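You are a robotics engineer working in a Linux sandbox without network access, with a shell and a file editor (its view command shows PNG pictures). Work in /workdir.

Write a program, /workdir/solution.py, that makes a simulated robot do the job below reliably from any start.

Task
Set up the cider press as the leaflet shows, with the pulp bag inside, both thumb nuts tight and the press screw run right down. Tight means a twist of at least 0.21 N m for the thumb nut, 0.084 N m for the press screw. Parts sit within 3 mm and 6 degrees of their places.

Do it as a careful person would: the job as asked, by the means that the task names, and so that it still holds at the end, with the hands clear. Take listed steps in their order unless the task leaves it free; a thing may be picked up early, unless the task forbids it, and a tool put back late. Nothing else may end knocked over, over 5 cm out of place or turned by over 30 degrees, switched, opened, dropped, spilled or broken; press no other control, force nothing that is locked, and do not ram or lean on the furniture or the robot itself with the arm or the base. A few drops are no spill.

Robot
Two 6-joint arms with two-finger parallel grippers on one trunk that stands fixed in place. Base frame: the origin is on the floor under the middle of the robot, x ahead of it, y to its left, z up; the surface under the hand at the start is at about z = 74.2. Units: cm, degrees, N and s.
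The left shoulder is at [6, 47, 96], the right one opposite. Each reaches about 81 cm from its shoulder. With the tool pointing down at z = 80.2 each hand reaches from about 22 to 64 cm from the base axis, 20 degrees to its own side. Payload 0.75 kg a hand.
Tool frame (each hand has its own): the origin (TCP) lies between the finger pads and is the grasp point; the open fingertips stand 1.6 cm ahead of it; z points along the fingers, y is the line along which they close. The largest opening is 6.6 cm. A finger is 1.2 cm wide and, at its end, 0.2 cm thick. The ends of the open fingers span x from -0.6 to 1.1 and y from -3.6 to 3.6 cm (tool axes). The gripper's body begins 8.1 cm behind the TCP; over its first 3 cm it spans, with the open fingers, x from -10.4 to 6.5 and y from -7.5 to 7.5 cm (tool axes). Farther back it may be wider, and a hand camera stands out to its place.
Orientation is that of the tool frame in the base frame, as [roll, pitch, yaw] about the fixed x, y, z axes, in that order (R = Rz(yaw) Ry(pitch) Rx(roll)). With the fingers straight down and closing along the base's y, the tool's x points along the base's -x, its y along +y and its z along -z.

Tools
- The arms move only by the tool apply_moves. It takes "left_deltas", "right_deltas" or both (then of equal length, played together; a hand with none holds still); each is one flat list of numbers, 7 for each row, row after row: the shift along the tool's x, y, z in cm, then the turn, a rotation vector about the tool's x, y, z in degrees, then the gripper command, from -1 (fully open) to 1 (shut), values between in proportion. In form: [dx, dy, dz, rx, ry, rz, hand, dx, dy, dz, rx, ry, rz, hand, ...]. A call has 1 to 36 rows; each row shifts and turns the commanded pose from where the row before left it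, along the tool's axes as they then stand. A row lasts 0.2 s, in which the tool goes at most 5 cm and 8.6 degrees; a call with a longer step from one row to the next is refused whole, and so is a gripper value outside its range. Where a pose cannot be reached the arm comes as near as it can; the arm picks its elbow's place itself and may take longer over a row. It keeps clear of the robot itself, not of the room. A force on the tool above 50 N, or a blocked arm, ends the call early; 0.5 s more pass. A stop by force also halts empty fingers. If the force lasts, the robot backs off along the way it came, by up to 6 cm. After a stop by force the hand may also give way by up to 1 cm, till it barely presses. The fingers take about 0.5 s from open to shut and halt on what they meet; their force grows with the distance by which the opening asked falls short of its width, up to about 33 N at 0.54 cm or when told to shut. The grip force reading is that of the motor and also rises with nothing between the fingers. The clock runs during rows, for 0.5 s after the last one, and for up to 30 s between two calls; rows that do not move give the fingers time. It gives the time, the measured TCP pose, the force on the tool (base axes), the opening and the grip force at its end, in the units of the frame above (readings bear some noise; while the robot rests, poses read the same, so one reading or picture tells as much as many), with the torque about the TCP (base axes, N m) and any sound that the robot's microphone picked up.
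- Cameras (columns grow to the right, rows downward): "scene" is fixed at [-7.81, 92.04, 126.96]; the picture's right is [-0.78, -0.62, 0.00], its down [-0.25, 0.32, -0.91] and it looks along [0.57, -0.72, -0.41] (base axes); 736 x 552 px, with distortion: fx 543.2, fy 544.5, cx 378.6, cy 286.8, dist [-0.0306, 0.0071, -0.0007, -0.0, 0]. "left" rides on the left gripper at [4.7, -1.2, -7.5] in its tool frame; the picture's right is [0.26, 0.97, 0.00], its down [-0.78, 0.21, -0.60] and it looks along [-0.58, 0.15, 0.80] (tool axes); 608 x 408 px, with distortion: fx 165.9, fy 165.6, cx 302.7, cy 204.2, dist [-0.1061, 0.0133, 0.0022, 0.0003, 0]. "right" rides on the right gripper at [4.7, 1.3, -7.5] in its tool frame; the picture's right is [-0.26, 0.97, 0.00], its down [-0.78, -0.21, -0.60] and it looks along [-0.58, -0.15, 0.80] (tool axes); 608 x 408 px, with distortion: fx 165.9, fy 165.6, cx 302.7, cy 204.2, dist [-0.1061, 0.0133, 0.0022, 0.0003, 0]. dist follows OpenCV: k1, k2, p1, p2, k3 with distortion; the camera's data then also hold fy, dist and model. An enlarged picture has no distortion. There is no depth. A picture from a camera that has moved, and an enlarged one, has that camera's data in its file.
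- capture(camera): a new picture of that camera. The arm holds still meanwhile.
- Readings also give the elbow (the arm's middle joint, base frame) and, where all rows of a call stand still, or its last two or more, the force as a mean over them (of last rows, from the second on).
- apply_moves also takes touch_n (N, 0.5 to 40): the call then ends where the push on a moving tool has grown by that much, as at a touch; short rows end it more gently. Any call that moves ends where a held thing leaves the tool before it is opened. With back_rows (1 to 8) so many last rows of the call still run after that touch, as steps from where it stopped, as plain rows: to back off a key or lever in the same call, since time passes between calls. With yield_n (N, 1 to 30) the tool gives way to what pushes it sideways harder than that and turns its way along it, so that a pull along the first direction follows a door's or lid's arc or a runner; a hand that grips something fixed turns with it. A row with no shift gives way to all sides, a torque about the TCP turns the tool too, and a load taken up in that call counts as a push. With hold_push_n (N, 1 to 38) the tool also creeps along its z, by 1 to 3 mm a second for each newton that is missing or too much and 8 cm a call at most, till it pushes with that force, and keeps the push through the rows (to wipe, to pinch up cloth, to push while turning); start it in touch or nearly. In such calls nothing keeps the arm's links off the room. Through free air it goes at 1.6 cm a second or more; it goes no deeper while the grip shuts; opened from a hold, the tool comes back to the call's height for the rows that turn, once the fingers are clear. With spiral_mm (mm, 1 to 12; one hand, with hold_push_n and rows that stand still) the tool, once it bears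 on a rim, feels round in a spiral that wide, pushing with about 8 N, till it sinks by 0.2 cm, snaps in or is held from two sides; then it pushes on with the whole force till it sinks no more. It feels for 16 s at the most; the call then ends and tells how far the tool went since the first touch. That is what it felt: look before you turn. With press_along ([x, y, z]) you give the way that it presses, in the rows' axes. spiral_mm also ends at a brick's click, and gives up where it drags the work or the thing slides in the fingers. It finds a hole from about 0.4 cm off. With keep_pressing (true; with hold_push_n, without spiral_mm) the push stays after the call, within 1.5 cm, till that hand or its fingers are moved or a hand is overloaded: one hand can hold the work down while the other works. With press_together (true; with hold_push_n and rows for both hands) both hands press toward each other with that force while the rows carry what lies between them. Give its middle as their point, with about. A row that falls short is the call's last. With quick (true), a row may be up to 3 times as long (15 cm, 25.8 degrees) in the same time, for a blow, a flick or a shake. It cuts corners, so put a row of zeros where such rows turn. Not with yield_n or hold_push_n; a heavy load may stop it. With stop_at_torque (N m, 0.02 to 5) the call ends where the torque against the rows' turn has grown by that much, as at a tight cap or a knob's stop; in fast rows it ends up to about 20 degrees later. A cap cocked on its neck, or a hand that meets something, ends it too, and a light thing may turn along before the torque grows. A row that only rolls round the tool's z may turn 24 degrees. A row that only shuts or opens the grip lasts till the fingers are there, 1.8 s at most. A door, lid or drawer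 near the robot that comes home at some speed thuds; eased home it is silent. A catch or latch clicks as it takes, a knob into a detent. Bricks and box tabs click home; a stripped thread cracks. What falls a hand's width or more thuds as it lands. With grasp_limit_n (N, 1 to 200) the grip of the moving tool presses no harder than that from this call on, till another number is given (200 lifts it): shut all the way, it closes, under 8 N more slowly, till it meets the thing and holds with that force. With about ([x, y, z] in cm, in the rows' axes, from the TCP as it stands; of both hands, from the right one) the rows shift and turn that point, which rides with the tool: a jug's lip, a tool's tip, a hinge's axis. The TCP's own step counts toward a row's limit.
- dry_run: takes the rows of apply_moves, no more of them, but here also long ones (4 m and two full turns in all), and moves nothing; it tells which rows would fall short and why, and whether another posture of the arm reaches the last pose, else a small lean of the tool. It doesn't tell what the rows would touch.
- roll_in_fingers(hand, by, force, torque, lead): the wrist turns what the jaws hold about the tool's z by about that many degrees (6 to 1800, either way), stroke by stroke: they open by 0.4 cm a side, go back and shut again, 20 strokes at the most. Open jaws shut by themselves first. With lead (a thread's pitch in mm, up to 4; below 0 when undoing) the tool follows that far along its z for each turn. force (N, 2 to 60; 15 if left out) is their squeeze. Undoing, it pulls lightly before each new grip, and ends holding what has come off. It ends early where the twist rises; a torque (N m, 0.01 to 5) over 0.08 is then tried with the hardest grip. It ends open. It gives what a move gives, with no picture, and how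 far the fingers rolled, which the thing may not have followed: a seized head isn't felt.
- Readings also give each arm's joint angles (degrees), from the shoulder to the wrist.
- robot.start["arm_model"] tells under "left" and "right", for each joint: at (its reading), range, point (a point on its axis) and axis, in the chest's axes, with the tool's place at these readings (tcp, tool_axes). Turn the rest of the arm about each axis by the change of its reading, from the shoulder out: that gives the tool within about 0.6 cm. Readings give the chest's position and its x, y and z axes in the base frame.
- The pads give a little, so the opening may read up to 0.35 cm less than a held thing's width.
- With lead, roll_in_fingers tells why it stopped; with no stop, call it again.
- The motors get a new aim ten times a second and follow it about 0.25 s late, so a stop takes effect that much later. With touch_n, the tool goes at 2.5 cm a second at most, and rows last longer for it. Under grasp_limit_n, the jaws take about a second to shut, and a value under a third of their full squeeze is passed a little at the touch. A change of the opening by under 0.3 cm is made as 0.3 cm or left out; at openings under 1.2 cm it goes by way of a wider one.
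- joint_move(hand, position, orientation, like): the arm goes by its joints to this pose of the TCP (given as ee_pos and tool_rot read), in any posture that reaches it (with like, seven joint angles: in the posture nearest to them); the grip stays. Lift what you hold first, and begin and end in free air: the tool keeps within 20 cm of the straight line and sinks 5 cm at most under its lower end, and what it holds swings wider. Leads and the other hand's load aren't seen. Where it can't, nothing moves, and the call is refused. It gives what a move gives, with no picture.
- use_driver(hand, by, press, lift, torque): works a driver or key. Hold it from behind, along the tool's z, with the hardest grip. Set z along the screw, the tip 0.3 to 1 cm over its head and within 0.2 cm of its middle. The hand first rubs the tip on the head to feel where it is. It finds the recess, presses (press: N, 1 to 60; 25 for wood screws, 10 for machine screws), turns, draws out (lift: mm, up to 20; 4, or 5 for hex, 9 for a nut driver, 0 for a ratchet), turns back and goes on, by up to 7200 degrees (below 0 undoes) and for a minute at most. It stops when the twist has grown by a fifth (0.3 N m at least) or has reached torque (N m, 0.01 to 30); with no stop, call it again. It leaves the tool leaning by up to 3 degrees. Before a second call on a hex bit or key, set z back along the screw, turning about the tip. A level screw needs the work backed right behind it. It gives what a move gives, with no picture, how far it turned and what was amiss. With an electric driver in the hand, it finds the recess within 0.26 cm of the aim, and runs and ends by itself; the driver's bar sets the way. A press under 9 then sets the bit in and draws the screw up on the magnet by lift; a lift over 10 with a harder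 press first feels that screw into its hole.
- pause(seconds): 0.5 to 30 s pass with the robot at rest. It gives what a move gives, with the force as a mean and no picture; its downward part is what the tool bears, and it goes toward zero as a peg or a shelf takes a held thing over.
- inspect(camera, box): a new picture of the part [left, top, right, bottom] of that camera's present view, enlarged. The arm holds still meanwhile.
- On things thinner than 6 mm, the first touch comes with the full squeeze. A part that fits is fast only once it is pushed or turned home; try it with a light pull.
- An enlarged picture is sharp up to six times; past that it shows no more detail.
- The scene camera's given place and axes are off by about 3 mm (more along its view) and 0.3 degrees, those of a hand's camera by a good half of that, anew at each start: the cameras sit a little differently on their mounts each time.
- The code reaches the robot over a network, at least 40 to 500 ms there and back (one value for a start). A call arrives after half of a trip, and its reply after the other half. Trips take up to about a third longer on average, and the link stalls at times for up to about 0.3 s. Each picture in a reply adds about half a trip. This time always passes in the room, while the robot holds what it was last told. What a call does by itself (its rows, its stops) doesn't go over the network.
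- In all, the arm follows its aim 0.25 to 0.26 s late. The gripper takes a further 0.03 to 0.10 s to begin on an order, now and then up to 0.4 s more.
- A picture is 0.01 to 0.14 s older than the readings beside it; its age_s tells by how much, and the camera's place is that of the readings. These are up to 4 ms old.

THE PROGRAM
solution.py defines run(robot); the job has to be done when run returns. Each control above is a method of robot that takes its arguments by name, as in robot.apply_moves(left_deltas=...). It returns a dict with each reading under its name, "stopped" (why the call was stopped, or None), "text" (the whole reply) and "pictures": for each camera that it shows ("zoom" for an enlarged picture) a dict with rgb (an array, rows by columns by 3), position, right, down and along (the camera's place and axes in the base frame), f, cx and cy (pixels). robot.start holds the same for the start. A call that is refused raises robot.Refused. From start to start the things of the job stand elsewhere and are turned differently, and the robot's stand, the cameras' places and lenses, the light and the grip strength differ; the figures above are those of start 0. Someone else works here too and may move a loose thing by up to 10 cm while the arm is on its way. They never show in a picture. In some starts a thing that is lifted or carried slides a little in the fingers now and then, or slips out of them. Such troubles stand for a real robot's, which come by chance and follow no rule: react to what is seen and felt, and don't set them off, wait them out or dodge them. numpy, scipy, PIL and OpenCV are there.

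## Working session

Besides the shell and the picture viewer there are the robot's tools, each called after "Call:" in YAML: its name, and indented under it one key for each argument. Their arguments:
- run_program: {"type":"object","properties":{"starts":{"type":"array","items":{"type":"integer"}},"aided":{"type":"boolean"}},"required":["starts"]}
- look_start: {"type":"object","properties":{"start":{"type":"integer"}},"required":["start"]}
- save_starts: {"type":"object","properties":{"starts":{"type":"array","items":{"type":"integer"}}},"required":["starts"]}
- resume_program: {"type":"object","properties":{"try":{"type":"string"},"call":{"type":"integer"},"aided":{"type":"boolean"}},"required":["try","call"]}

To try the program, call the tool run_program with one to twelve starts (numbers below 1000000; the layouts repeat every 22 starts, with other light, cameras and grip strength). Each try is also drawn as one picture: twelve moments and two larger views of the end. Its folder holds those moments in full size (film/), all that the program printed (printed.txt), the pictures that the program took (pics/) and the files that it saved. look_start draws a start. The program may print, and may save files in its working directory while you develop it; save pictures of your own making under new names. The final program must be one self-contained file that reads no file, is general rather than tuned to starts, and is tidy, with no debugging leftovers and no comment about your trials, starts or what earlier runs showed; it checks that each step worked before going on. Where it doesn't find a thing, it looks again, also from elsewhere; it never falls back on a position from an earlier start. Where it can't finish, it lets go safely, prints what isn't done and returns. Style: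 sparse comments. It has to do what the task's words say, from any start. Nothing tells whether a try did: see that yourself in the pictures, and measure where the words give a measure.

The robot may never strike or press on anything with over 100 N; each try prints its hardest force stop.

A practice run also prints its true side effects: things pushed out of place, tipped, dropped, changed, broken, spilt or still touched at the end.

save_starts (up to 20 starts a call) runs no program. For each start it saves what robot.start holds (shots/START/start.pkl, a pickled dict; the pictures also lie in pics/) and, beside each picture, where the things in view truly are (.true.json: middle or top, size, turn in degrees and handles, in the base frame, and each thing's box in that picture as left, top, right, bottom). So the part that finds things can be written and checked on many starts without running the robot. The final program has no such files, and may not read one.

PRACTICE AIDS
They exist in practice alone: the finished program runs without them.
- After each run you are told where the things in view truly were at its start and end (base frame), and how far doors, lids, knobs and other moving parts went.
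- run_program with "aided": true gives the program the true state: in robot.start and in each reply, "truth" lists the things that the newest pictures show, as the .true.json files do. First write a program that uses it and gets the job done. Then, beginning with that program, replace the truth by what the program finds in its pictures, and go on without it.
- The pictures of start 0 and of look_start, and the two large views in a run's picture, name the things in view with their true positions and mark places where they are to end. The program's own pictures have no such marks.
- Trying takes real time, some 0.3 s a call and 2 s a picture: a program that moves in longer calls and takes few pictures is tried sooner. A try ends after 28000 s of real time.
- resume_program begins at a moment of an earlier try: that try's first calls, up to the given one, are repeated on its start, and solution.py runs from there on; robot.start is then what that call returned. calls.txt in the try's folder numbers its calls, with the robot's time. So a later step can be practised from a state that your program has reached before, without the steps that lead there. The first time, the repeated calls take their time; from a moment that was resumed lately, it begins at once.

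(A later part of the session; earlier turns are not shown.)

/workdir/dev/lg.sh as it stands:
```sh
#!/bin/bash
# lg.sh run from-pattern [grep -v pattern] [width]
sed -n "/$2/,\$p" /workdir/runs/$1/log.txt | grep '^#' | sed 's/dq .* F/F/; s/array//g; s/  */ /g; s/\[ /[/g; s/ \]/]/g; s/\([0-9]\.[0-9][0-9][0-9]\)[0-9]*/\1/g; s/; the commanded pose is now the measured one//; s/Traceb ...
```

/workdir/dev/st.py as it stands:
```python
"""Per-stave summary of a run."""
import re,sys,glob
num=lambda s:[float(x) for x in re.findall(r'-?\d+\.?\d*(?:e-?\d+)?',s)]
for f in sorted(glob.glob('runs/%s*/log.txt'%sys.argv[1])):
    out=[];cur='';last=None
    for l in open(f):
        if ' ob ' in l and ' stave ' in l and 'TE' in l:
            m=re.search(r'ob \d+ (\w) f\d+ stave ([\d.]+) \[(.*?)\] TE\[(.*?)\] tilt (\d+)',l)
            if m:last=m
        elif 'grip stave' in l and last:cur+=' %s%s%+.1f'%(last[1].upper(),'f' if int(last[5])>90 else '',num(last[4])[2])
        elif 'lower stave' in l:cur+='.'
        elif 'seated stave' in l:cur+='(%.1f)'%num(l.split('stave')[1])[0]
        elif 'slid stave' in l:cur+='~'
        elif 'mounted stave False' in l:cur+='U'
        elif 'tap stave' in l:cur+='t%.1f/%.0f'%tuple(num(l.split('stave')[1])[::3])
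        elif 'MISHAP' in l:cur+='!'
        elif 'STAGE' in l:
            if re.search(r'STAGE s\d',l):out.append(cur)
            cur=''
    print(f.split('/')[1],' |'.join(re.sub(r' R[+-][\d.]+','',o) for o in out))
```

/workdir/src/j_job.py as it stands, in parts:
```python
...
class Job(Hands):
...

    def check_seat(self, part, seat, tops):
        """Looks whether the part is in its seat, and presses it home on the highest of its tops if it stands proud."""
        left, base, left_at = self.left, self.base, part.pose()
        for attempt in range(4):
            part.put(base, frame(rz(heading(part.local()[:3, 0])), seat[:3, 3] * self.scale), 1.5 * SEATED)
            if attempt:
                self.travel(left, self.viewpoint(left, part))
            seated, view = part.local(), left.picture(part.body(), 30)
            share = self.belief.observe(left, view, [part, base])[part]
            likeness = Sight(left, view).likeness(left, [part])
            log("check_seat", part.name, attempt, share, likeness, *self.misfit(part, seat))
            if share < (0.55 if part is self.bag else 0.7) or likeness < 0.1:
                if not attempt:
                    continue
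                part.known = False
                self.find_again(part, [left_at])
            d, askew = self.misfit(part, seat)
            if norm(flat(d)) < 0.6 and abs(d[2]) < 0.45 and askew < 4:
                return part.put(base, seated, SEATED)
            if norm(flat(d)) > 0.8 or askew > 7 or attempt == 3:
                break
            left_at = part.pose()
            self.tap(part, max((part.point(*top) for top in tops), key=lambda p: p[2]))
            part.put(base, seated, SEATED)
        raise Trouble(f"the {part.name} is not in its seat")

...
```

Call:
run_program:
  starts: [0,1,4,5,6,9,11,2]
  aided: true

```text
start 0: the program ran to its end; ended at 1596 s after 958 calls; force stops 0; side effects: none; picture: runs/022_start0/film.png
truly, at the start (base frame, cm): press base middle [60.3, 6.2, 83.4], turned -91.0 degrees; oak stave middle [37.2, -3.8, 80.8], turned -89.0 degrees; oak stave middle [37.3, -9.1, 80.8], turned -89.0 degrees; oak stave middle [37.4, -14.3, 80.8], turned -89.0 degrees; oak stave middle [37.5, -19.6, 80.8], turned -89.0 degrees; oak stave middle [37.7, -24.9, 80.8], turned -89.0 degrees; oak stave middle [44.7, -3.6, 80.8], turned -89.0 degrees; oak stave middle [44.8, -8.9, 80.8], turned -89.0 degrees; oak stave middle [44.9, -14.2, 80.8], turned -89.0 degrees; oak stave middle [45.1, -19.4, 80.8], turned -89.0 degrees; oak stave middle [45.2, -24.7, 80.8], turned -89.0 degrees; top hoop middle [60.3, 52.0, 75.1], turned 32.0 degrees; pulp bag middle [66.6, 29.7, 80.0], turned -49.0 degrees; pressing plate middle [50.4, 32.7, 75.6], turned 7.0 degrees; crossbeam middle [41.3, 33.7, 75.1], turned -88.0 degrees; thumb nut middle [42.4, 10.6, 74.9], turned 137.0 degrees
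truly, at the end (base frame, cm): press base middle [42.9, 18.9, 83.4], turned -80.0 degrees; oak stave middle [40.1, 15.2, 82.3], turned -44.0 degrees; oak stave middle [39.0, 21.3, 82.3], turned -116.0 degrees; oak stave middle [44.4, 24.1, 82.3], turned -8.0 degrees; oak stave middle [48.6, 19.9, 82.3], turned -80.0 degrees; oak stave middle [46.1, 14.6, 82.3], turned -151.0 degrees; oak stave middle [43.0, 13.9, 82.3], turned -8.0 degrees; oak stave middle [38.5, 18.1, 82.3], turned 101.0 degrees; oak stave middle [41.2, 23.6, 82.3], turned 28.0 degrees; oak stave middle [47.2, 22.7, 82.3], turned -44.0 degrees; oak stave middle [48.2, 16.9, 82.3], turned -116.0 degrees; top hoop middle [43.4, 19.0, 87.4], turned -71.0 degrees; pulp bag middle [43.4, 19.0, 82.5], turned -66.0 degrees; pressing plate middle [43.6, 19.1, 87.8], turned 8.0 degrees; crossbeam middle [41.0, 49.6, 75.1], turned 92.0 degrees; thumb nut middle [34.7, 37.5, 74.9], turned 158.0 degrees
the base does not come within reach.
the plate is not in its seat.
no hand can get at the plate.
no hand can get at the plate.
no hand can get at the plate.
FAILED plate

start 1: the program ran to its end; ended at 2152 s after 1220 calls; force stops 2, the hardest at 55 N; side effects: none; picture: runs/022_start1/film.png
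truly, at the start (base frame, cm): press base middle [52.5, 7.9, 82.4], turned -89.0 degrees; oak stave middle [33.3, -12.5, 79.9], turned -98.0 degrees; oak stave middle [32.6, -17.7, 79.9], turned -98.0 degrees; oak stave middle [31.9, -22.8, 79.9], turned -98.0 degrees; oak stave middle [31.2, -28.0, 79.9], turned -98.0 degrees; oak stave middle [30.5, -33.1, 79.9], turned -98.0 degrees; oak stave middle [40.7, -13.5, 79.9], turned -98.0 degrees; oak stave middle [40.0, -18.7, 79.9], turned -98.0 degrees; oak stave middle [39.3, -23.8, 79.9], turned -98.0 degrees; oak stave middle [38.6, -29.0, 79.9], turned -98.0 degrees; oak stave middle [37.9, -34.1, 79.9], turned -98.0 degrees; top hoop middle [53.6, 55.7, 74.3], turned 44.0 degrees; pulp bag middle [58.7, 27.2, 79.1], turned -85.0 degrees; pressing plate middle [47.2, 32.5, 74.7], turned 85.0 degrees; crossbeam middle [33.4, 32.3, 74.3], turned 102.0 degrees; thumb nut middle [32.3, 14.9, 74.1], turned -19.0 degrees
truly, at the end (base frame, cm): press base middle [38.0, 9.9, 82.4], turned -122.0 degrees; oak stave middle [33.6, 9.1, 81.4], turned 95.0 degrees; oak stave middle [36.8, 14.2, 81.4], turned 22.0 degrees; oak stave middle [42.6, 12.8, 81.4], turned 130.0 degrees; oak stave middle [43.0, 6.9, 81.4], turned -122.0 degrees; oak stave middle [37.4, 4.6, 81.4], turned 166.0 degrees; oak stave middle [34.8, 6.2, 81.4], turned -50.0 degrees; oak stave middle [34.4, 12.2, 81.4], turned 58.0 degrees; oak stave middle [43.1, 50.3, 73.9], turned -12.0 degrees; oak stave middle [43.8, 9.9, 81.4], turned -85.0 degrees; oak stave middle [40.6, 4.8, 81.4], turned -158.0 degrees; top hoop middle [38.6, 9.6, 86.4], turned -128.0 degrees; pulp bag middle [38.7, 9.5, 81.5], turned -107.0 degrees; pressing plate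 middle [38.8, 9.4, 86.8], turned 43.0 degrees; crossbeam middle [38.7, 9.6, 89.5], turned 59.0 degrees; thumb nut middle [44.3, 18.6, 90.8], turned -43.0 degrees
the hoop does not go in.
the hoop does not go in.
the hoop does not show in the left hand.

start 4: the program ran to its end; ended at 1624 s after 1015 calls; force stops 0; side effects: none; picture: runs/022_start4/film.png
truly, at the start (base frame, cm): press base middle [46.7, -2.8, 84.7], turned -91.0 degrees; oak stave middle [26.7, -26.6, 82.0], turned -85.0 degrees; oak stave middle [27.2, -32.4, 82.0], turned -85.0 degrees; oak stave middle [27.7, -38.1, 82.0], turned -85.0 degrees; oak stave middle [28.2, -43.8, 82.0], turned -85.0 degrees; oak stave middle [28.7, -49.5, 82.0], turned -85.0 degrees; oak stave middle [34.9, -26.0, 82.0], turned -85.0 degrees; oak stave middle [35.4, -31.7, 82.0], turned -85.0 degrees; oak stave middle [35.8, -37.4, 82.0], turned -85.0 degrees; oak stave middle [36.3, -43.1, 82.0], turned -85.0 degrees; oak stave middle [36.8, -48.8, 82.0], turned -85.0 degrees; top hoop middle [46.6, 34.9, 75.8], turned 5.0 degrees; pulp bag middle [59.6, 17.7, 81.1], turned -82.0 degrees; pressing plate middle [45.3, 19.5, 76.3], turned -93.0 degrees; crossbeam middle [33.1, 30.6, 75.8], turned 85.0 degrees; thumb nut middle [31.0, 4.8, 75.5], turned -114.0 degrees
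truly, at the end (base frame, cm): press base middle [35.7, 12.9, 84.7], turned -102.0 degrees; oak stave middle [31.6, 10.5, 83.6], turned -66.0 degrees; oak stave middle [33.1, 16.5, 84.5], turned 42.0 degrees; oak stave middle [39.3, 17.6, 83.6], turned -30.0 degrees; oak stave middle [42.0, 11.5, 83.6], turned -102.0 degrees; oak stave middle [37.1, 7.4, 83.6], turned 6.0 degrees; oak stave middle [33.8, 7.9, 83.6], turned -30.0 degrees; oak stave middle [31.0, 13.9, 83.6], turned 78.0 degrees; oak stave middle [35.9, 18.3, 83.6], turned 6.0 degrees; oak stave middle [41.4, 14.9, 83.6], turned -66.0 degrees; oak stave middle [40.3, 8.5, 83.6], turned -138.0 degrees; top hoop middle [38.0, 12.0, 89.3], turned -33.0 degrees; pulp bag middle [59.6, 17.7, 81.1], turned -82.0 degrees; pressing plate middle [52.7, 49.7, 76.3], turned -72.0 degrees; crossbeam middle [33.7, 39.4, 75.8], turned 85.0 degrees; thumb nut middle [41.6, 46.7, 75.5], turned -54.0 degrees
the base does not come within reach.
the hoop is not to be found.
the hoop is not to be found.
the hoop is not to be found.
the hoop is not to be found.
FAILED hoop

start 5: the program ran to its end; ended at 1556 s after 824 calls; force stops 0; side effects: none; picture: runs/022_start5/film.png
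truly, at the start (base frame, cm): press base middle [42.0, 2.3, 83.1], turned -95.0 degrees; oak stave middle [26.6, -23.2, 80.4], turned -77.0 degrees; oak stave middle [27.9, -28.6, 80.4], turned -77.0 degrees; oak stave middle [29.1, -34.0, 80.4], turned -77.0 degrees; oak stave middle [30.4, -39.4, 80.4], turned -77.0 degrees; oak stave middle [31.6, -44.7, 80.4], turned -77.0 degrees; oak stave middle [34.3, -21.4, 80.4], turned -77.0 degrees; oak stave middle [35.6, -26.8, 80.4], turned -77.0 degrees; oak stave middle [36.8, -32.2, 80.4], turned -77.0 degrees; oak stave middle [38.1, -37.6, 80.4], turned -77.0 degrees; oak stave middle [39.3, -43.0, 80.4], turned -77.0 degrees; top hoop middle [44.8, 45.0, 74.4], turned -153.0 degrees; pulp bag middle [54.1, 25.0, 79.6], turned -54.0 degrees; pressing plate middle [39.8, 23.9, 74.9], turned -113.0 degrees; crossbeam middle [28.0, 36.8, 74.4], turned 92.0 degrees; thumb nut middle [27.8, 9.9, 74.2], turned -16.0 degrees
truly, at the end (base frame, cm): press base middle [34.9, 11.6, 83.1], turned -93.0 degrees; oak stave middle [31.3, 8.8, 82.0], turned -57.0 degrees; oak stave middle [41.1, 11.2, 82.0], turned -93.0 degrees; oak stave middle [37.0, 6.4, 82.0], turned -165.0 degrees; oak stave middle [33.8, 6.7, 82.0], turned -21.0 degrees; oak stave middle [30.5, 11.9, 82.0], turned 87.0 degrees; oak stave middle [39.8, 8.2, 82.0], turned -129.0 degrees; top hoop middle [36.1, 11.8, 87.3], turned -168.0 degrees; pulp bag middle [35.9, 11.5, 82.1], turned -84.0 degrees; pressing plate middle [36.0, 11.9, 87.7], turned -27.0 degrees; crossbeam middle [35.7, 11.7, 90.6], turned -93.0 degrees; thumb nut middle [35.0, 0.3, 92.1], turned 143.0 degrees; thumb nut middle [54.9, 38.3, 74.2], turned -5.0 degrees; press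 screw middle [42.3, -19.3, 74.6], turned -41.0 degrees; draining block middle [33.0, -33.1, 74.9], turned -77.0 degrees; screw holder middle [50.6, -25.8, 75.5], turned -93.0 degrees
the nut slipped from the left hand.
the beam slipped from the left hand.
the nut is not on its thread.
the left hand missed the nut.
the left hand missed the nut.
the left hand missed the nut.
FAILED nut0

start 6: the program ran to its end; ended at 1604 s after 831 calls; force stops 0; side effects: none; picture: runs/022_start6/film.png
truly, at the start (base frame, cm): press base middle [51.4, 2.2, 82.7], turned -104.0 degrees; oak stave middle [35.1, -22.6, 80.1], turned -97.0 degrees; oak stave middle [34.4, -27.8, 80.1], turned -97.0 degrees; oak stave middle [33.7, -32.9, 80.1], turned -97.0 degrees; oak stave middle [33.0, -38.1, 80.1], turned -97.0 degrees; oak stave middle [32.4, -43.3, 80.1], turned -97.0 degrees; oak stave middle [42.5, -23.6, 80.1], turned -97.0 degrees; oak stave middle [41.8, -28.7, 80.1], turned -97.0 degrees; oak stave middle [41.1, -33.9, 80.1], turned -97.0 degrees; oak stave middle [40.4, -39.1, 80.1], turned -97.0 degrees; oak stave middle [39.8, -44.3, 80.1], turned -97.0 degrees; top hoop middle [54.2, 41.3, 74.5], turned 59.0 degrees; pulp bag middle [56.0, 26.7, 79.3], turned -90.0 degrees; pressing plate middle [38.8, 37.8, 74.9], turned 94.0 degrees; crossbeam middle [28.5, 31.9, 74.5], turned -86.0 degrees; thumb nut middle [34.3, 13.6, 74.3], turned -140.0 degrees
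truly, at the end (base frame, cm): press base middle [40.8, 13.6, 82.7], turned -110.0 degrees; oak stave middle [36.2, 11.8, 81.6], turned 106.0 degrees; oak stave middle [38.5, 17.4, 81.7], turned 32.0 degrees; oak stave middle [56.2, 20.1, 74.1], turned -65.0 degrees; oak stave middle [47.0, 11.6, 81.6], turned -110.0 degrees; oak stave middle [41.3, 8.2, 81.6], turned 178.0 degrees; oak stave middle [38.4, 9.3, 81.6], turned -39.0 degrees; oak stave middle [36.5, 15.1, 81.6], turned 70.0 degrees; oak stave middle [56.0, 20.9, 75.0], turned -70.0 degrees; oak stave middle [41.9, 13.4, 79.8], turned 106.0 degrees; oak stave middle [44.4, 9.0, 81.6], turned -146.0 degrees; top hoop middle [40.9, 13.0, 87.1], turned -28.0 degrees; pulp bag middle [41.2, 13.3, 87.3], turned -120.0 degrees; pressing plate middle [38.8, 37.8, 74.9], turned 94.0 degrees; crossbeam middle [28.5, 31.9, 74.5], turned -86.0 degrees; thumb nut middle [35.9, 48.0, 74.3], turned -102.0 degrees
the hoop does not go in.
the hoop is not in its seat.
the bag is not in its seat.
no hand can get at the bag.
no hand can get at the bag.
no hand can get at the bag.
FAILED bag

start 9: the program ran to its end; ended at 1734 s after 1010 calls; force stops 0; side effects: none; picture: runs/022_start9/film.png
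truly, at the start (base frame, cm): press base middle [49.8, -1.4, 82.5], turned 92.0 degrees; oak stave middle [36.9, -26.0, 79.9], turned -100.0 degrees; oak stave middle [35.9, -31.2, 79.9], turned -100.0 degrees; oak stave middle [35.0, -36.4, 79.9], turned -100.0 degrees; oak stave middle [34.0, -41.6, 79.9], turned -100.0 degrees; oak stave middle [33.1, -46.8, 79.9], turned -100.0 degrees; oak stave middle [44.3, -27.4, 79.9], turned -100.0 degrees; oak stave middle [43.3, -32.6, 79.9], turned -100.0 degrees; oak stave middle [42.4, -37.8, 79.9], turned -100.0 degrees; oak stave middle [41.5, -43.0, 79.9], turned -100.0 degrees; oak stave middle [40.5, -48.2, 79.9], turned -100.0 degrees; top hoop middle [56.1, 41.1, 74.2], turned 13.0 degrees; pulp bag middle [55.5, 21.8, 79.1], turned -63.0 degrees; pressing plate middle [43.1, 24.7, 74.6], turned 96.0 degrees; crossbeam middle [29.9, 30.6, 74.2], turned -104.0 degrees; thumb nut middle [43.7, 15.3, 74.0], turned -44.0 degrees
truly, at the end (base frame, cm): press base middle [37.1, 9.7, 82.5], turned 66.0 degrees; oak stave middle [31.3, 8.9, 81.4], turned -78.0 degrees; oak stave middle [33.8, 14.5, 81.4], turned 30.0 degrees; oak stave middle [39.9, 13.8, 81.4], turned 138.0 degrees; oak stave middle [41.1, 7.9, 81.4], turned -114.0 degrees; oak stave middle [35.8, 4.8, 81.4], turned 175.0 degrees; oak stave middle [32.9, 6.1, 81.4], turned -42.0 degrees; oak stave middle [31.6, 12.0, 81.4], turned 66.0 degrees; oak stave middle [36.9, 15.0, 81.4], turned -6.0 degrees; oak stave middle [41.5, 11.1, 81.4], turned -78.0 degrees; oak stave middle [39.0, 5.5, 81.4], turned -150.0 degrees; top hoop middle [36.4, 9.9, 86.5], turned -81.0 degrees; pulp bag middle [36.4, 9.8, 81.6], turned -78.0 degrees; pressing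 plate middle [36.5, 9.7, 86.9], turned 61.0 degrees; crossbeam middle [36.3, 10.1, 89.7], turned -114.0 degrees; thumb nut middle [32.0, 0.0, 90.9], turned -61.0 degrees
the plate is not where it was.
the stave slipped from the right hand.

start 11: the program ran to its end; ended at 1242 s after 712 calls; force stops 0; side effects: none; picture: runs/022_start11/film.png
truly, at the start (base frame, cm): press base middle [51.3, 2.7, 83.5], turned -82.0 degrees; oak stave middle [31.8, -19.9, 80.9], turned -82.0 degrees; oak stave middle [32.5, -25.3, 80.9], turned -82.0 degrees; oak stave middle [33.2, -30.7, 80.9], turned -82.0 degrees; oak stave middle [33.9, -36.1, 80.9], turned -82.0 degrees; oak stave middle [34.6, -41.5, 80.9], turned -82.0 degrees; oak stave middle [39.5, -18.9, 80.9], turned -82.0 degrees; oak stave middle [40.2, -24.3, 80.9], turned -82.0 degrees; oak stave middle [40.9, -29.7, 80.9], turned -82.0 degrees; oak stave middle [41.6, -35.1, 80.9], turned -82.0 degrees; oak stave middle [42.3, -40.4, 80.9], turned -82.0 degrees; top hoop middle [52.8, 41.9, 75.0], turned 38.0 degrees; pulp bag middle [56.8, 25.1, 80.1], turned 139.0 degrees; pressing plate middle [31.7, 15.5, 75.5], turned -14.0 degrees; crossbeam middle [36.6, 46.7, 75.0], turned 87.0 degrees; thumb nut middle [29.3, -0.3, 74.8], turned -78.0 degrees
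truly, at the end (base frame, cm): press base middle [33.0, 14.6, 83.5], turned -76.0 degrees; oak stave middle [30.4, 10.8, 82.5], turned 140.0 degrees; oak stave middle [28.9, 16.8, 82.5], turned 67.0 degrees; oak stave middle [34.2, 20.1, 82.5], turned -4.0 degrees; oak stave middle [39.0, 16.0, 82.5], turned -76.0 degrees; oak stave middle [36.6, 10.2, 82.5], turned -148.0 degrees; oak stave middle [33.4, 9.5, 82.5], turned -4.0 degrees; oak stave middle [28.6, 13.5, 82.5], turned 104.0 degrees; oak stave middle [31.0, 19.3, 82.5], turned 31.0 degrees; oak stave middle [37.2, 18.7, 82.5], turned -40.0 degrees; oak stave middle [38.7, 12.8, 82.5], turned -113.0 degrees; top hoop middle [33.8, 14.9, 87.7], turned -41.0 degrees; pulp bag middle [33.8, 14.6, 82.6], turned 104.0 degrees; pressing plate middle [45.1, 30.2, 75.5], turned 26.0 degrees; crossbeam middle [36.6, 46.7, 75.0], turned 87.0 degrees; thumb nut middle [42.3, 38.1, 74.8], turned -37.0 degrees
the bag is not in its seat.
the bag is not where it was.
the bag is not where it was.
the bag is not where it was.
FAILED bag

start 2: the program ran to its end; ended at 1821 s after 1054 calls; force stops 0; side effects: none; picture: runs/022_start2/film.png
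truly, at the start (base frame, cm): press base middle [51.8, 10.3, 83.3], turned -10.0 degrees; oak stave middle [24.3, -15.6, 80.7], turned -78.0 degrees; oak stave middle [25.4, -20.9, 80.7], turned -78.0 degrees; oak stave middle [26.5, -26.1, 80.7], turned -78.0 degrees; oak stave middle [27.6, -31.3, 80.7], turned -78.0 degrees; oak stave middle [28.7, -36.6, 80.7], turned -78.0 degrees; oak stave middle [31.8, -14.1, 80.7], turned -78.0 degrees; oak stave middle [32.9, -19.3, 80.7], turned -78.0 degrees; oak stave middle [34.0, -24.5, 80.7], turned -78.0 degrees; oak stave middle [35.1, -29.8, 80.7], turned -78.0 degrees; oak stave middle [36.2, -35.0, 80.7], turned -78.0 degrees; top hoop middle [26.8, 56.7, 74.9], turned 154.0 degrees; pulp bag middle [38.7, 36.7, 79.9], turned 176.0 degrees; pressing plate middle [46.5, 57.5, 75.3], turned 9.0 degrees; crossbeam middle [22.9, 23.2, 74.9], turned -76.0 degrees; thumb nut middle [31.3, -1.0, 74.7], turned 18.0 degrees
truly, at the end (base frame, cm): press base middle [43.2, 17.6, 83.3], turned 5.0 degrees; oak stave middle [39.6, 22.4, 82.2], turned 42.0 degrees; oak stave middle [45.8, 22.9, 82.2], turned -30.0 degrees; oak stave middle [48.2, 17.3, 82.2], turned -103.0 degrees; oak stave middle [43.6, 13.3, 82.2], turned -175.0 degrees; oak stave middle [38.3, 16.3, 82.2], turned -67.0 degrees; oak stave middle [37.9, 19.6, 82.2], turned -102.0 degrees; oak stave middle [42.6, 23.6, 82.2], turned 6.0 degrees; oak stave middle [47.9, 20.5, 82.2], turned -67.0 degrees; oak stave middle [46.6, 14.5, 82.2], turned -139.0 degrees; oak stave middle [40.4, 13.9, 82.2], turned -31.0 degrees; top hoop middle [43.0, 18.4, 87.3], turned 79.0 degrees; pulp bag middle [43.2, 18.3, 82.4], turned 163.0 degrees; pressing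 plate middle [43.3, 18.4, 87.7], turned -68.0 degrees; crossbeam middle [43.2, 18.3, 90.6], turned 5.0 degrees; thumb nut middle [32.2, 17.4, 91.9], turned 48.0 degrees
```

```bash
cd /workdir; python3 dev/st.py 022; for s in 0 1 2 4 5 6 9 11; do echo "== $s"; grep -h "check_seat" runs/022_start$s/log.txt | sed 's/array//g; s/  */ /g; s/\[ /[/g; s/ \]/]/g; s/\([0-9]\.[0-9][0-9]\)[0-9]*/\1/g; s/check_seat //' | awk '{printf "%s; ", $0} END {print ""}' | sed 's/ t[0-9]* / /g; s/stave /s/g' | cut -c1-1100; done
```

```text
022_start0  L+0.3.(0.2) | L+0.2.(0.2) | L+0.2.(0.1) | L+0.3.(0.1) | L+0.3.(0.1) | L+0.3.....(0.2) | L+0.2.(0.1) | L+0.3.(0.2) | L+0.3.(0.1) | L+0.3.....(0.1)
022_start1  L+0.2.(0.2) | L+0.1.(0.2) | L+0.1.(0.2) | L+0.2.(0.2) | L+0.1.(0.1) | L+0.2.(0.1) | L+0.1.(0.1) | L+0.2.(0.2) | L+0.2.(0.2) | L+0.2.(0.2)
022_start11  L+0.0.(0.2) | L+0.1.(0.2) | L+0.5.(0.5) | L+0.1.(0.2) | L+0.0.(0.1) | L+0.0.(0.2) | L+0.0.(0.2) | L+0.0.(0.2) | L+0.1.(0.2) | L+0.1.(0.2)
022_start2  L-0.0..(0.2) | L+0.0.(0.1) | L+0.0..(0.2) | L+0.1.(0.2) | L+0.0.(0.2) | L+0.1.....(0.2) | L+0.0.(0.2) | L+0.1.(0.2) | L+0.1.(0.2) | L+0.1.(0.2)
022_start4 ~ L+1.2.(0.6)~.(1.2) | L+0.5.(0.7).(0.6) | L+0.4.(0.7).(0.7) | L-0.0.(0.2) | L+0.3.(0.5) | L-0.0.(0.2) | L+0.3.(0.5) | L-0.0.(0.2) | L+0.5.(0.5) | L-0.0.(0.2)
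022_start5  L+0.1.(0.2) | L+0.2.(0.2) | L+0.1.(0.2) | L+0.1.(0.2) | L+0.1.(0.2) | L+0.1.(0.1) | L+0.1.(0.2) | L+0.1.(0.2) | L+0.1.(0.2) | L+0.2.(0.2)
022_start6  L+0.2..(0.3) | L+0.2.(0.2) | L+0.3.(0.2) | L+0.1.(0.2) | L+0.2.(0.2) | L+0.2.(0.2) | L+0.2.(0.2) |~ L+0.2.(0.2) | L+0.3.(0.2) | L+0.2.(0.2)
022_start9  L+0.2.(0.2) | L+0.2.(0.2) | L+0.8.(0.6) | L+0.8.(0.9).(0.6) |! Lf+0.1.(0.1) | L+0.7.(0.3) | L+0.2.(0.2) | L+0.2.(0.2) | L+0.9..(0.4) | L+0.1.(0.2)
== 0
#470 s0 0.94 0.58 [0.05 -0.01 0.09] 0.42; #507 s0 0.94 0.65 [-0.03 -0.02 0.13] 0.69; #544 s0 0.89 0.72 [0.01 -0.02 0.1] 0.69; #582 s0 0.89 0.59 [0.01 -0.06 0.1] 0.70; #620 s0 0.83 0.64 [0.02 -0.01 0.08] 0.63; #692 s0 0.76 0.66 [0.02 -0.01 0.11] 0.68; #722 s0 0.86 0.40 [0.06 -0.03 0.09] 0.39; #761 s0 0.87 0.73 [0. 0.01 0.11] 0.50; #790 s0 0.78 0.25 [0.04 0.03 0.1] 0.73; #873 s0 0.85 0.45 [0.02 0.04 0.12] 0.96; #898 hoop 0 0.88 0.60 [-0.01 -0.28 0.1] 0.71; #925 bag 0 0.72 0.22 [-0.04 -0.08 0.02] 0.66; #947 plate 0 0.62 0.86 [-0.02 -0.01 0.07] 1.18; #949 plate 1 0.68 0.74 [-0.1 0.08 0.02] 1.41; #957 MISHAP Trouble('the plate is not in its seat') mount:2008>check_seat:2000 ; 
== 1
#181 s0 0.78 0.39 [0.02 -0.04 0.12] 0.38; #218 s0 0.91 0.43 [0.06 -0.04 0.09] 0.52; #259 s0 0.91 0.68 [0.02 -0.03 0.08] 0.71; #296 s0 0.91 0.65 [-0.04 -0.01 0.11] 0.63; #335 s0 0.79 0.73 [0. -0.01 0.11] 0.79; #374 s0 0.81 0.73 [-0.01 -0.03 0.08] 0.59; #414 s0 0.89 0.75 [-0. -0.02 0.09] 0.66; #453 s0 0.85 0.69 [-0.01 0.04 0.11] 0.49; #491 s0 0.85 0.60 [-0.03 0.02 0.09] 0.54; #527 s0 0.83 0.34 [-0. 0.01 0.11] 0.42; #819 hoop 0 0.93 0.71 [-0.07 -0.53 0.13] 0.93; #846 bag 0 0.56 0.17 [0.28 -0.07 -0.02] 0.78; #868 plate 0 0.85 0.78 [0.12 0.25 0.14] 1.87; #890 beam 0 0.96 0.57 [-0.1 -0. -0.02] 0.24; 
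== 2
#189 s0 0.95 0.51 [-0.04 -0.01 0.08] 0.50; #227 s0 0.86 0.52 [-0.03 0.03 0.08] 0.35; #273 s0 0.96 0.55 [0. 0.02 0.07] 0.43; #311 s0 0.98 0.65 [-0. -0.01 0.07] 0.39; #348 s0 0.93 0.69 [-0. 0. 0.07] 0.49; #418 s0 0.95 0.47 [-0.03 0.02 0.1] 0.58; #457 s0 0.94 0.54 [-0.01 -0.02 0.1] 0.60; #500 s0 0.95 0.43 [-0.02 0.02 0.09] 0.56; #537 s0 0.65 0.60 [-0. 0.05 -0.] 0.66; #539 s1 0.96 0.21 [-0.01 -0.01 0.13] 0.30; #578 s0 0.91 0.69 [-0.03 0.03 0.08] 0.70; #620 hoop 0 0.53 0.72 [-0.28 0.12 0.11] 1.07; #622 hoop 1 0.97 0.85 [-0.36 0.3 0.15] 2.48; #651 bag 0 0.45 0.14 [0.12 -0.05 -0.04] 1.29; #653 bag 1 0.68 0.13 [0. -0.04 0.06] 0.82; #679 plate 0 0.83 0.93 [-0.11 0.05 0.09] 1.63; #703 beam 0 0.99 0.68 [-0.08 0.01 0.02] 0.34; 
== 4
#460 s0 0.91 0.47 [0.02 -0.02 0.08] 0.71; #510 s0 0.86 0.57 [-0. -0.02 0.1] 0.77; #559 s0 0.92 0.66 [-0.03 -0.02 0.08] 0.73; #598 s0 0.89 0.64 [-0.02 -0.01 0.1] 0.59; #637 s0 0.88 0.56 [-0.02 -0.04 0.08] 0.53; #674 s0 0.93 0.57 [-0.01 0. 0.09] 0.55; #713 s0 0.85 0.53 [-0.02 0.01 0.12] 0.59; #751 s0 0.88 0.57 [-0.02 0.04 0.1] 0.34; #792 s0 0.85 0.36 [-0.01 0.06 0.09] 0.57; #830 s0 0.85 0.29 [-0.01 0.02 0.11] 0.60; #864 hoop 0 0.20 0.21 [0. -0. -0.] 0.34; #866 hoop 1 0.23 0.26 [-0. 0. -0.] 0.34; #903 MISHAP Trouble('the hoop is not to be found') mount:2008>check_seat:1991>find_again:1424 ; 
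== 5
#224 s0 0.93 0.35 [0.03 -0.02 0.08] 0.44; #261 s0 0.97 0.54 [-0. -0.01 0.09] 0.53; #301 s0 0.92 0.65 [0.02 -0.01 0.09] 0.59; #338 s0 0.89 0.74 [-0. 0.02 0.11] 0.55; #375 s0 0.92 0.74 [0.03 -0.01 0.08] 0.43; #412 s0 0.86 0.75 [-0. 0.02 0.1] 0.56; #449 s0 0.92 0.73 [0.01 0.01 0.09] 0.48; #488 s0 0.92 0.68 [-0.03 0.02 0.11] 0.48; #530 s0 0.86 0.45 [0.03 0.04 0.1] 0.42; #568 s0 0.90 0.54 [-0.02 0.03 0.09] 0.48; #602 hoop 0 0.70 0.65 [-0.09 0.05 0.04] 1.36; #627 bag 0 0.49 0.08 [0.05 0.21 0.06] 0.55; #629 bag 1 0.62 0.11 [0.09 0.23 0.05] 0.55; #650 plate 0 0.93 0.93 [-0.12 0.05 0.07] 1.52; #694 beam 0 0.98 0.77 [0.04 0.04 0.02] 0.55; 
== 6
#192 s0 0.91 0.41 [0.03 0.02 0.09] 0.53; #231 s0 0.98 0.56 [0.02 0. 0.08] 0.49; #270 s0 0.95 0.77 [-0.01 0.02 0.09] 0.89; #312 s0 0.94 0.79 [-0.01 0.01 0.09] 0.50; #351 s0 0.95 0.64 [-0.03 0.01 0.09] 0.47; #393 s0 0.95 0.68 [-0.01 0.02 0.11] 0.59; #431 s0 0.91 0.73 [-0.01 0.04 0.1] 0.50; #468 s0 0.92 0.75 [-0.01 0.03 0.09] 0.44; #506 s0 0.92 0.60 [-0.03 0.03 0.09] 0.53; #544 s0 0.86 0.52 [-0.02 0.03 0.1] 0.54; #679 hoop 0 0.27 0.72 [0. 0. 0.] 0.20; #681 hoop 1 0.57 0.82 [-0.03 0.56 0.18] 1.10; #689 MISHAP Trouble('the hoop is not in its seat') mount:2008>check_seat:2000 ; #769 hoop 0 0.89 0.86 [0.1 0.53 0.31] 0.99; #803 bag 0 0.15 0.63 [0. 0. -0.] 0.36; #805 bag 1 0.22 0.60 [0. 0. 0.] 0.36; #822 bag 2 0.25 0.58 [-0. -0. -0.] 0.36; #830 MISHAP Trouble('the bag is not in its seat') mount:2008>check_seat:2000 ; 
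== 9
#196 s0 0.81 0.52 [0.02 -0.03 0.1] 0.47; #237 s0 0.85 0.44 [-0.04 -0.03 0.11] 0.64; #281 s0 0.91 0.51 [0.01 0. 0.08] 0.78; #331 s0 0.96 0.48 [0.01 -0. 0.09] 0.48; #396 s0 0.97 0.50 [-0.01 -0.01 0.08] 0.45; #434 s0 0.97 0.52 [-0.02 0.01 0.07] 0.71; #473 s0 0.94 0.54 [-0. 0.03 0.1] 0.43; #510 s0 0.98 0.54 [-0. 0.02 0.09] 0.42; #557 s0 0.91 0.39 [0. 0.06 0.1] 0.53; #595 s0 0.85 0.25 [0.02 0. 0.11] 0.68; #622 hoop 0 0.92 0.73 [0.07 0.15 0.09] 0.66; #653 bag 0 0.64 0.15 [0.12 0.12 -0.01] 0.48; #676 plate 0 0.83 0.87 [0.14 0.19 0.15] 1.35; #699 beam 0 0.99 0.61 [-0.06 0.04 -0.02] 0.07; 
== 11
#212 s0 0.86 0.49 [0.02 -0.01 0.07] 0.39; #249 s0 0.93 0.64 [-0.02 0.01 0.09] 0.48; #291 s0 0.90 0.73 [-0.02 -0.03 0.09] 0.52; #329 s0 0.98 0.75 [-0.01 0.01 0.1] 0.45; #367 s0 0.89 0.73 [-0.01 0. 0.09] 0.41; #404 s0 0.87 0.68 [0. 0. 0.08] 0.46; #442 s0 0.93 0.68 [0. 0.02 0.1] 0.34; #481 s0 0.92 0.69 [-0.01 0.04 0.1] 0.35; #519 s0 0.84 0.32 [0. -0.02 0.11] 0.45; #557 s0 0.86 0.62 [-0.02 0.04 0.1] 0.57; #651 hoop 0 0.80 0.77 [0.07 0. 0.06] 0.42; #677 bag 0 0.52 0.22 [0.14 0.03 0.04] 0.61; #679 bag 1 0.45 0.20 [-0.25 -0.1 -0.02] 0.51; #687 MISHAP Trouble('the bag is not in its seat') mount:2008>check_seat:2000 ; 
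```

```bash
cd /workdir && dev/lg.sh 022_start1 'STAGE s9' 'close_in\|trial\| mv ' 200 | sed -n 1,75p
```

```text
#527 t930 STAGE s9 True cpu 52
#527 t930 fetch hoop left -0.857 False
#532 t948 ob 155 l f286 hoop 0.93 [0.11 0.01 -0.02 -0.08 0.14 -0.08] TE[-0.66 0.09 -0.05] tilt 0/0
#535 t951 ob 156 l f247 hoop 0.98 [-0.03 0.02 0.01 -0. 0.06 -0.01] TE[-0.68 0.1 -0.04] tilt 0/0
#538 t956 grip hoop 1.42 1.570
#542 t967 ob 157 l f223 hoop 0.91 [-0.05 0.09 0.2 -0.26 1.64 -0.78] TE[-0.8 -0.17 0.03] tilt 3/2 base 0.76 [0.14 -0.01 -0.05 0.1 -0.02 -0.34] TE[-0.62 -0.15 -0.01] tilt 0/0
#545 t971 ob 158 l f219 hoop 0.93 [-0.01 0. 0. 0.05 -0.1 -0.] TE[-0.83 -0.18 -0.01] tilt 1/0 base 0.82 [-0. 0. -0.02 0.08 0.07 -0.04] TE[-0.6 -0.18 -0.01] tilt 0/0
#549 t978 lower hoop 0 1.111 1.551 [0.03 0.13 -0.06 0.46 0.49 -0.1] [-1.1 -0.4 5.2]
#551 t980 ob 159 l f219 hoop 0.88 [-0.04 0.03 0.11 0.77 0.89 -0.05] TE[-0.82 -0.17 -0.01] tilt 2/1 base 0.78 [-0. 0.04 -0.02 0.08 0.14 -0.01] TE[-0.54 -0.19 -0.01] tilt 0/0
#554 t983 ob 160 l f218 hoop 0.87 [0. 0. -0. 0.13 0.05 -0.27] TE[-0.77 -0.25 0.05] tilt 1/0 base 0.73 [-0.02 0.02 -0.01 0.08 0.08 -0.01] TE[-0.52 -0.21 -0.01] tilt 0/0
#559 t991 lower hoop 1 1.125 1.551 [-0.09 0.19 -0.06 0.42 0.45 0.01] [-0.7 -0.6 8.8]
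#561 t993 ob 161 l f218 hoop 0.82 [-0.05 -0. 0.1 0.31 0.94 -0.36] TE[-0.78 -0.25 -0.04] tilt 1/1 base 0.76 [-0.02 0.01 -0.01 0.06 0.07 -0.03] TE[-0.51 -0.23 -0.01] tilt 0/0
#564 t997 ob 162 l f218 hoop 0.83 [-0.01 -0. 0.01 -0.16 0.01 -0.14] TE[-0.8 -0.2 -0.03] tilt 1/0 base 0.78 [-0.01 0. -0.01 0.08 0.03 -0.02] TE[-0.5 -0.27 -0.01] tilt 0/0
#569 t1005 lower hoop 2 1.230 1.551 [-0.04 0.12 -0.03 0.39 0.09 -0.04] [0.1 0.9 12.6]
#571 t1007 ob 163 l f218 hoop 0.86 [-0.02 0.01 0.05 0.23 0.43 -0.24] TE[-0.75 -0.2 -0.02] tilt 2/1 base 0.85 [-0.01 0.04 -0.02 0.1 0.11 -0.08] TE[-0.47 -0.29 -0.01] tilt 0/0
#574 t1010 ob 164 l f217 hoop 0.83 [-0.03 0.01 0.05 0.07 0.62 -0.12] TE[-0.75 -0.23 0.05] tilt 2/1 base 0.83 [-0.01 0.02 -0.01 0.09 0.08 -0.03] TE[-0.44 -0.31 -0.01] tilt 0/0
#578 t1017 lower hoop 3 1.209 1.551 [-0.55 0.25 -0.12 0.49 1.19 0.03] [1.8 -3.5 12.]
#580 t1019 ob 165 l f216 hoop 0.78 [-0.09 0. 0.19 -0.26 2.91 -0.21] TE[-0.79 -0.31 -0.04] tilt 3/3 base 0.75 [-0.04 0.03 -0.01 0.09 0.02 0.] TE[-0.47 -0.33 -0.01] tilt 0/0
#583 t1022 ob 166 l f210 hoop 0.91 [0.01 0.01 0.01 0.22 0.23 0.43] TE[-0.74 -0.32 -0.05] tilt 1/0 base 0.81 [-0.02 0.01 -0.01 0.06 -0. -0.] TE[-0.49 -0.35 -0.01] tilt 0/0
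#587 t1029 lower hoop 4 1.189 1.551 [-0.02 -0. -0.04 0.29 0.31 -0.25] [0. -1.1 11.]
#589 t1030 ob 167 l f210 hoop 0.81 [0.05 0.05 0.03 -0. -1.24 0.43] TE[-0.81 -0.24 0.1] tilt 2/1 base 0.78 [-0.03 0.04 -0.02 0.08 0.02 -0.02] TE[-0.51 -0.35 -0.02] tilt 0/0
#592 t1034 ob 168 l f208 hoop 0.86 [0.06 -0.02 -0.1 -0.76 -0.99 -0.67] TE[-0.78 -0.28 -0.05] tilt 1/1 base 0.84 [-0.01 0.01 -0.01 0.05 0. -0.] TE[-0.52 -0.36 -0.02] tilt 0/0
#600 t1047 lower hoop 5 1.259 1.551 [-0.06 0.06 -0.08 0.64 0.66 -0.04] [0.6 -2.5 11.4]
#602 t1049 ob 169 l f211 hoop 0.85 [-0.01 -0. 0.01 0.09 0.25 0.23] TE[-0.76 -0.21 -0.09] tilt 2/1 base 0.80 [-0.02 0.08 -0.01 0.1 0.01 0.03] TE[-0.53 -0.33 -0.02] tilt 0/0
#605 t1052 ob 170 l f211 hoop 0.79 [0. 0. 0.01 -0.03 -0.11 0.39] TE[-0.84 -0.22 -0.05] tilt 2/0 base 0.78 [-0.02 0.01 -0.02 0.05 0.03 -0.02] TE[-0.54 -0.35 -0.03] tilt 0/0
#609 t1059 lower hoop 6 1.353 1.551 [-0.14 0.26 -0.03 0.29 0.25 -0.23] [-0.7 1. 6.9]
#610 t1061 MISHAP Trouble('the hoop does not go in') mount:2006>lower:1673 
#613 t1070 ob 171 l f211 hoop 0.95 [-0.02 0.04 -0.03 -0.06 0.67 -0.2] TE[-0.68 -0.05 -0.16] tilt 2/2
#616 t1074 ob 172 l f212 hoop 0.92 [-0. 0.02 0.01 -0.01 0.19 -0.19] TE[-0.63 0. -0.13] tilt 1/0
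#619 t1078 lower hoop 0 -0.262 0 [-0.01 -0.05 -0.02 -0.26 -0. -0.05] [-0.3 -0.7 2.6]
#619 t1078 seated hoop -0.262 [-0.01 -0.05 -0.02 -0.26 -0. -0.05] [-0.3 -0.7 2.6]
#622 t1081 ob 173 l f255 hoop 0.96 [-0.05 0.11 -0.18 0.28 0.54 -0.04] TE[-0.59 -0. -0.01] tilt 0/0
#622 t1081 fetch hoop left -0.776 False
#624 t1085 ob 174 l f281 hoop 0.93 [0.01 0.05 -0.05 -0.16 0.22 -0.03] TE[-0.55 0.07 -0.03] tilt 0/1
#628 t1090 ob 175 l f250 hoop 0.95 [-0.03 -0.01 -0. -0.02 0.06 -0.03] TE[-0.57 0.07 -0.03] tilt 0/1
#634 t1099 grip hoop 1.45 1.571
#637 t1108 ob 176 l f224 hoop 0.61 [-0.21 0.02 0.1 2. 2.63 0.] TE[-0.6 -0.06 -0.89] tilt 5/5 base 0.77 [-0.05 0.25 -0.08 0.09 0.11 -0.18] TE[-0.53 -0.17 -0.08] tilt 0/0
#638 t1108 ob 177 l f190 hoop 0.62 [-0.24 0.04 0.19 2.24 2.96 1.08] TE[-0.61 -0.04 -0.81] tilt 5/5 base 0.78 [-0.07 0.25 -0.09 0.1 0.14 -0.12] TE[-0.53 -0.18 -0.08] tilt 0/0
#638 t1108 ob 178 l f190 hoop 0.37 [0. 0. 0. 0. 0. 0.] TE[-0.22 -0.06 -0.98] tilt 5/8 base 0.64 [-0.07 0.25 -0.09 0.15 0.12 -0.13] TE[-0.53 -0.2 -0.08] tilt 0/0
#638 t1108 ob 179 l f190 hoop 0.63 [0.06 0.02 0.17 2.1 -4.33 0.01] TE[-0.64 -0.05 -0.8] tilt 5/5 base 0.78 [-0.07 0.25 -0.09 0.1 0.1 -0.07] TE[-0.55 -0.18 -0.08] tilt 0/0
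#638 t1108 ob 180 l f190 hoop 0.36 [0. 0. 0. -0. -0. -0.] TE[-0.02 -0.07 -0.94] tilt 5/16 base 0.54 [-0.07 0.24 -0.09 0.15 0.11 -0.1] TE[-0.54 -0.2 -0.08] tilt 0/0
#638 t1108 ob 181 l f190 hoop 0.52 [0.19 -0.02 0.23 0.19 -8.2 -3.28] TE[-0.76 -0.07 -0.67] tilt 5/8 base 0.78 [-0.07 0.25 -0.09 0.1 0.12 -0.13] TE[-0.54 -0.18 -0.08] tilt 0/0
#638 t1108 ob 182 l f190 hoop 0.40 [0. -0. -0. -0. 0. 0.] TE[0.17 -0.07 -0.88] tilt 5/24 base 0.49 [-0.07 0.24 -0.09 0.15 0.11 -0.05] TE[-0.54 -0.21 -0.08] tilt 0/0
#638 t1108 ob 183 l f190 hoop 0.46 [-0.12 -0.09 -0.42 -1.17 -3.82 -0.22] TE[-1.19 -0.11 -1.25] tilt 5/20 base 0.78 [-0.06 0.25 -0.08 0.11 0.09 -0.03] TE[-0.55 -0.18 -0.08] tilt 0/0
#638 t1108 ob 184 l f190 hoop 0.34 [0. -0. -0. -0. -0. 0.] TE[0.35 -0.08 -0.79] tilt 5/32 base 0.45 [-0.07 0.23 -0.09 0.13 0.08 0.06] TE[-0.55 -0.2 -0.08] tilt 0/0
#638 t1108 ob 185 l f190 hoop 0.38 [-0. -0. -0. 0. 0. 0.] TE[-1.2 -0.04 -0.75] tilt 5/32 base 0.80 [-0.08 0.23 -0.09 0.15 0.08 -0.05] TE[-0.56 -0.21 -0.08] tilt 0/0
#638 t1108 ob 186 l f190 hoop 0.27 [0. -0. -0. -0. -0. -0.] TE[0.52 -0.08 -0.67] tilt 5/40 base 0.42 [-0.07 0.23 -0.09 0.14 0.08 0.07] TE[-0.56 -0.21 -0.08] tilt 0/0
#638 t1108 ob 187 l f190 hoop 0.30 [0. -0. -0. 0. 0. 0.] TE[-1.36 -0.04 -0.63] tilt 5/40 base 0.78 [-0.08 0.23 -0.08 0.15 0.08 -0.11] TE[-0.56 -0.21 -0.07] tilt 0/0
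#638 t1108 slid hoop 0.608 0.627 [0.27 0.03 -0.2 -2.2 3.74 -0.32]
#641 t1116 ob 188 l f219 hoop 0.62 [-0.01 0.01 0.01 0.02 0.27 1.14] TE[-0.51 -0.08 -0.83] tilt 8/1 base 0.81 [-0.04 0.03 0. -0.07 0.01 -0.06] TE[-0.56 -0.12 -0.08] tilt 0/0
#649 t1128 lower hoop 0 1.243 1.552 [-0.1 0.36 0.06 0.72 0.5 -0.09] [0. 0.4 7.]
#651 t1130 ob 189 l f219 hoop 0.60 [0. 0.01 0.01 0.2 -0.16 0.83] TE[-0.58 -0. -0.89] tilt 9/0 base 0.77 [-0. 0.03 0.01 -0.07 -0.05 -0.01] TE[-0.59 -0.07 -0.09] tilt 0/0
#652 t1130 ob 190 l f191 hoop 0.58 [-0.04 0.02 0.06 0.56 0.33 0.03] TE[-0.61 -0. -0.83] tilt 9/1 base 0.78 [-0.01 0.03 -0. -0.06 -0.04 0.05] TE[-0.59 -0.07 -0.1] tilt 0/0
#652 t1130 ob 191 l f191 hoop 0.57 [-0.28 -0.07 0.01 1.3 5.26 0.24] TE[-0.59 -0.11 -0.89] tilt 9/3 base 0.76 [-0.02 0.04 -0.01 -0.07 -0.07 0.04] TE[-0.61 -0.06 -0.1] tilt 0/0
#652 t1130 ob 192 l f191 hoop 0.59 [0.1 0.02 0.11 0.46 -4.64 -0.56] TE[-0.73 0. -0.75] tilt 9/3 base 0.80 [-0.01 0.02 -0. -0.05 -0.03 0.07] TE[-0.59 -0.08 -0.1] tilt 0/0
#652 t1130 ob 193 l f191 hoop 0.36 [-0. -0. 0. 0.01 0. 0.] TE[-0.2 -0.04 -0.88] tilt 9/16 base 0.60 [-0.03 0.04 -0.01 -0.05 -0.06 0.02] TE[-0.61 -0.06 -0.11] tilt 0/0
#652 t1130 ob 194 l f191 hoop 0.41 [0.14 -0.05 -0.09 -1.23 -6.15 -0.09] TE[-0.88 -0.03 -0.87] tilt 9/10 base 0.79 [-0. 0.02 -0. -0.03 -0. 0.05] TE[-0.57 -0.1 -0.09] tilt 0/0
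#652 t1130 ob 195 l f191 hoop 0.31 [-0. -0. 0. 0.01 0. 0.] TE[-0.02 -0.05 -0.83] tilt 9/24 base 0.55 [-0.03 0.04 -0.01 -0.05 -0.06 0.03] TE[-0.61 -0.06 -0.11] tilt 0/0
#652 t1130 ob 196 l f191 hoop 0.42 [0.46 -0.07 0.42 0.97 -1.96 2.99] TE[-0.69 -0.05 -0.3] tilt 9/22 base 0.80 [-0.02 0.05 -0.01 -0.08 -0.08 -0.04] TE[-0.62 -0.05 -0.11] tilt 0/0
#652 t1130 ob 197 l f191 hoop 0.32 [-0. -0. 0. 0.01 0. 0.] TE[0.16 -0.05 -0.76] tilt 9/32 base 0.52 [-0.03 0.04 -0.02 -0.05 -0.07 -0.01] TE[-0.62 -0.06 -0.11] tilt 0/0
#652 t1130 ob 198 l f191 hoop 0.30 [-0. -0. 0. 0. 0. -0.] TE[-1.26 0.02 -0.61] tilt 9/32 base 0.76 [-0.01 0.02 -0.01 -0.01 -0.01 0.01] TE[-0.58 -0.1 -0.09] tilt 0/0
#652 t1130 ob 199 l f191 hoop 0.33 [-0. -0. 0. 0.01 0. 0.] TE[0.32 -0.06 -0.66] tilt 9/40 base 0.50 [-0.03 0.04 -0.02 -0.05 -0.07 -0.03] TE[-0.62 -0.06 -0.11] tilt 0/0
#652 t1130 ob 200 l f191 hoop 0.21 [-0. -0. -0. 0.01 -0. -0.] TE[-1.41 0.04 -0.49] tilt 9/40 base 0.77 [-0.02 0.03 -0.01 -0.03 -0.02 0.01] TE[-0.58 -0.08 -0.1] tilt 0/0
#652 t1130 slid hoop 0.601 0.590 [0.21 0.02 -0.16 -0.63 3.41 0.55]
#655 t1138 ob 201 l f217 hoop 0.61 [-0.01 0.01 0.02 0.12 -0.02 0.99] TE[-0.59 -0.09 -0.9] tilt 9/0 base 0.85 [0.01 -0. 0. -0.1 -0.07 -0.02] TE[-0.61 -0.03 -0.11] tilt 0/0
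#656 t1138 ob 202 l f191 hoop 0.58 [-0.09 0.03 0.09 0.45 1.65 -2.9] TE[-0.64 -0.08 -0.82] tilt 9/2 base 0.82 [0.01 -0. -0. -0.05 -0.04 0.02] TE[-0.6 -0.05 -0.11] tilt 0/0
#656 t1138 ob 203 l f191 hoop 0.41 [-0.12 -0.08 -0.08 -1.27 1.67 2.62] TE[-0.49 -0.18 -0.99] tilt 9/6 base 0.76 [-0. 0. -0.01 -0.06 -0.06 0.] TE[-0.61 -0.04 -0.11] tilt 0/0
#656 t1138 ob 204 l f191 hoop 0.64 [0.11 -0. 0.11 0.23 -4.77 -1.04] TE[-0.72 -0.1 -0.76] tilt 9/3 base 0.82 [0.01 -0. -0.01 -0.02 -0.01 -0.05] TE[-0.58 -0.06 -0.1] tilt 0/0
#656 t1138 ob 205 l f191 hoop 0.39 [-0. -0. -0. 0.01 0. 0.] TE[-0.2 -0.13 -0.89] tilt 9/16 base 0.63 [0. 0.01 -0.01 -0.05 -0.04 -0.02] TE[-0.61 -0.04 -0.11] tilt 0/0
#656 t1138 ob 206 l f191 hoop 0.59 [0.31 -0.03 -0.05 -0.46 -9.83 0.17] TE[-0.78 -0.1 -0.84] tilt 9/6 base 0.83 [0.01 -0.01 -0. -0.04 -0.04 0.02] TE[-0.59 -0.05 -0.1] tilt 0/0
#656 t1138 ob 207 l f191 hoop 0.33 [-0. -0. -0. 0.01 0. 0.] TE[-0.02 -0.14 -0.84] tilt 9/24 base 0.59 [0. 0.01 -0.01 -0.05 -0.04 -0.03] TE[-0.61 -0.04 -0.11] tilt 0/0
#656 t1138 ob 208 l f191 hoop 0.47 [0.5 -0.09 0.46 0.28 -3.28 2.82] TE[-0.65 -0.14 -0.26] tilt 9/21 base 0.81 [0. 0.01 -0. -0.05 -0.07 -0.02] TE[-0.62 -0.04 -0.11] tilt 0/0
#656 t1138 ob 209 l f191 hoop 0.34 [-0. -0. 0. 0.01 0. 0.] TE[0.16 -0.15 -0.77] tilt 9/32 base 0.56 [-0. 0. -0.01 -0.05 -0.05 -0.02] TE[-0.61 -0.04 -0.11] tilt 0/0
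#656 t1138 ob 210 l f191 hoop 0.34 [-0. -0. 0. 0. 0. -0.] TE[-1.26 -0.04 -0.63] tilt 9/32 base 0.76 [0.01 -0.01 -0.01 -0.02 -0.03 -0.01] TE[-0.6 -0.06 -0.11] tilt 0/0
#656 t1138 ob 211 l f191 hoop 0.28 [-0. -0. 0. 0.01 0. 0.] TE[0.32 -0.16 -0.68] tilt 9/40 base 0.54 [-0. 0.01 -0.01 -0.04 -0.05 -0.06] TE[-0.61 -0.04 -0.11] tilt 0/0
```

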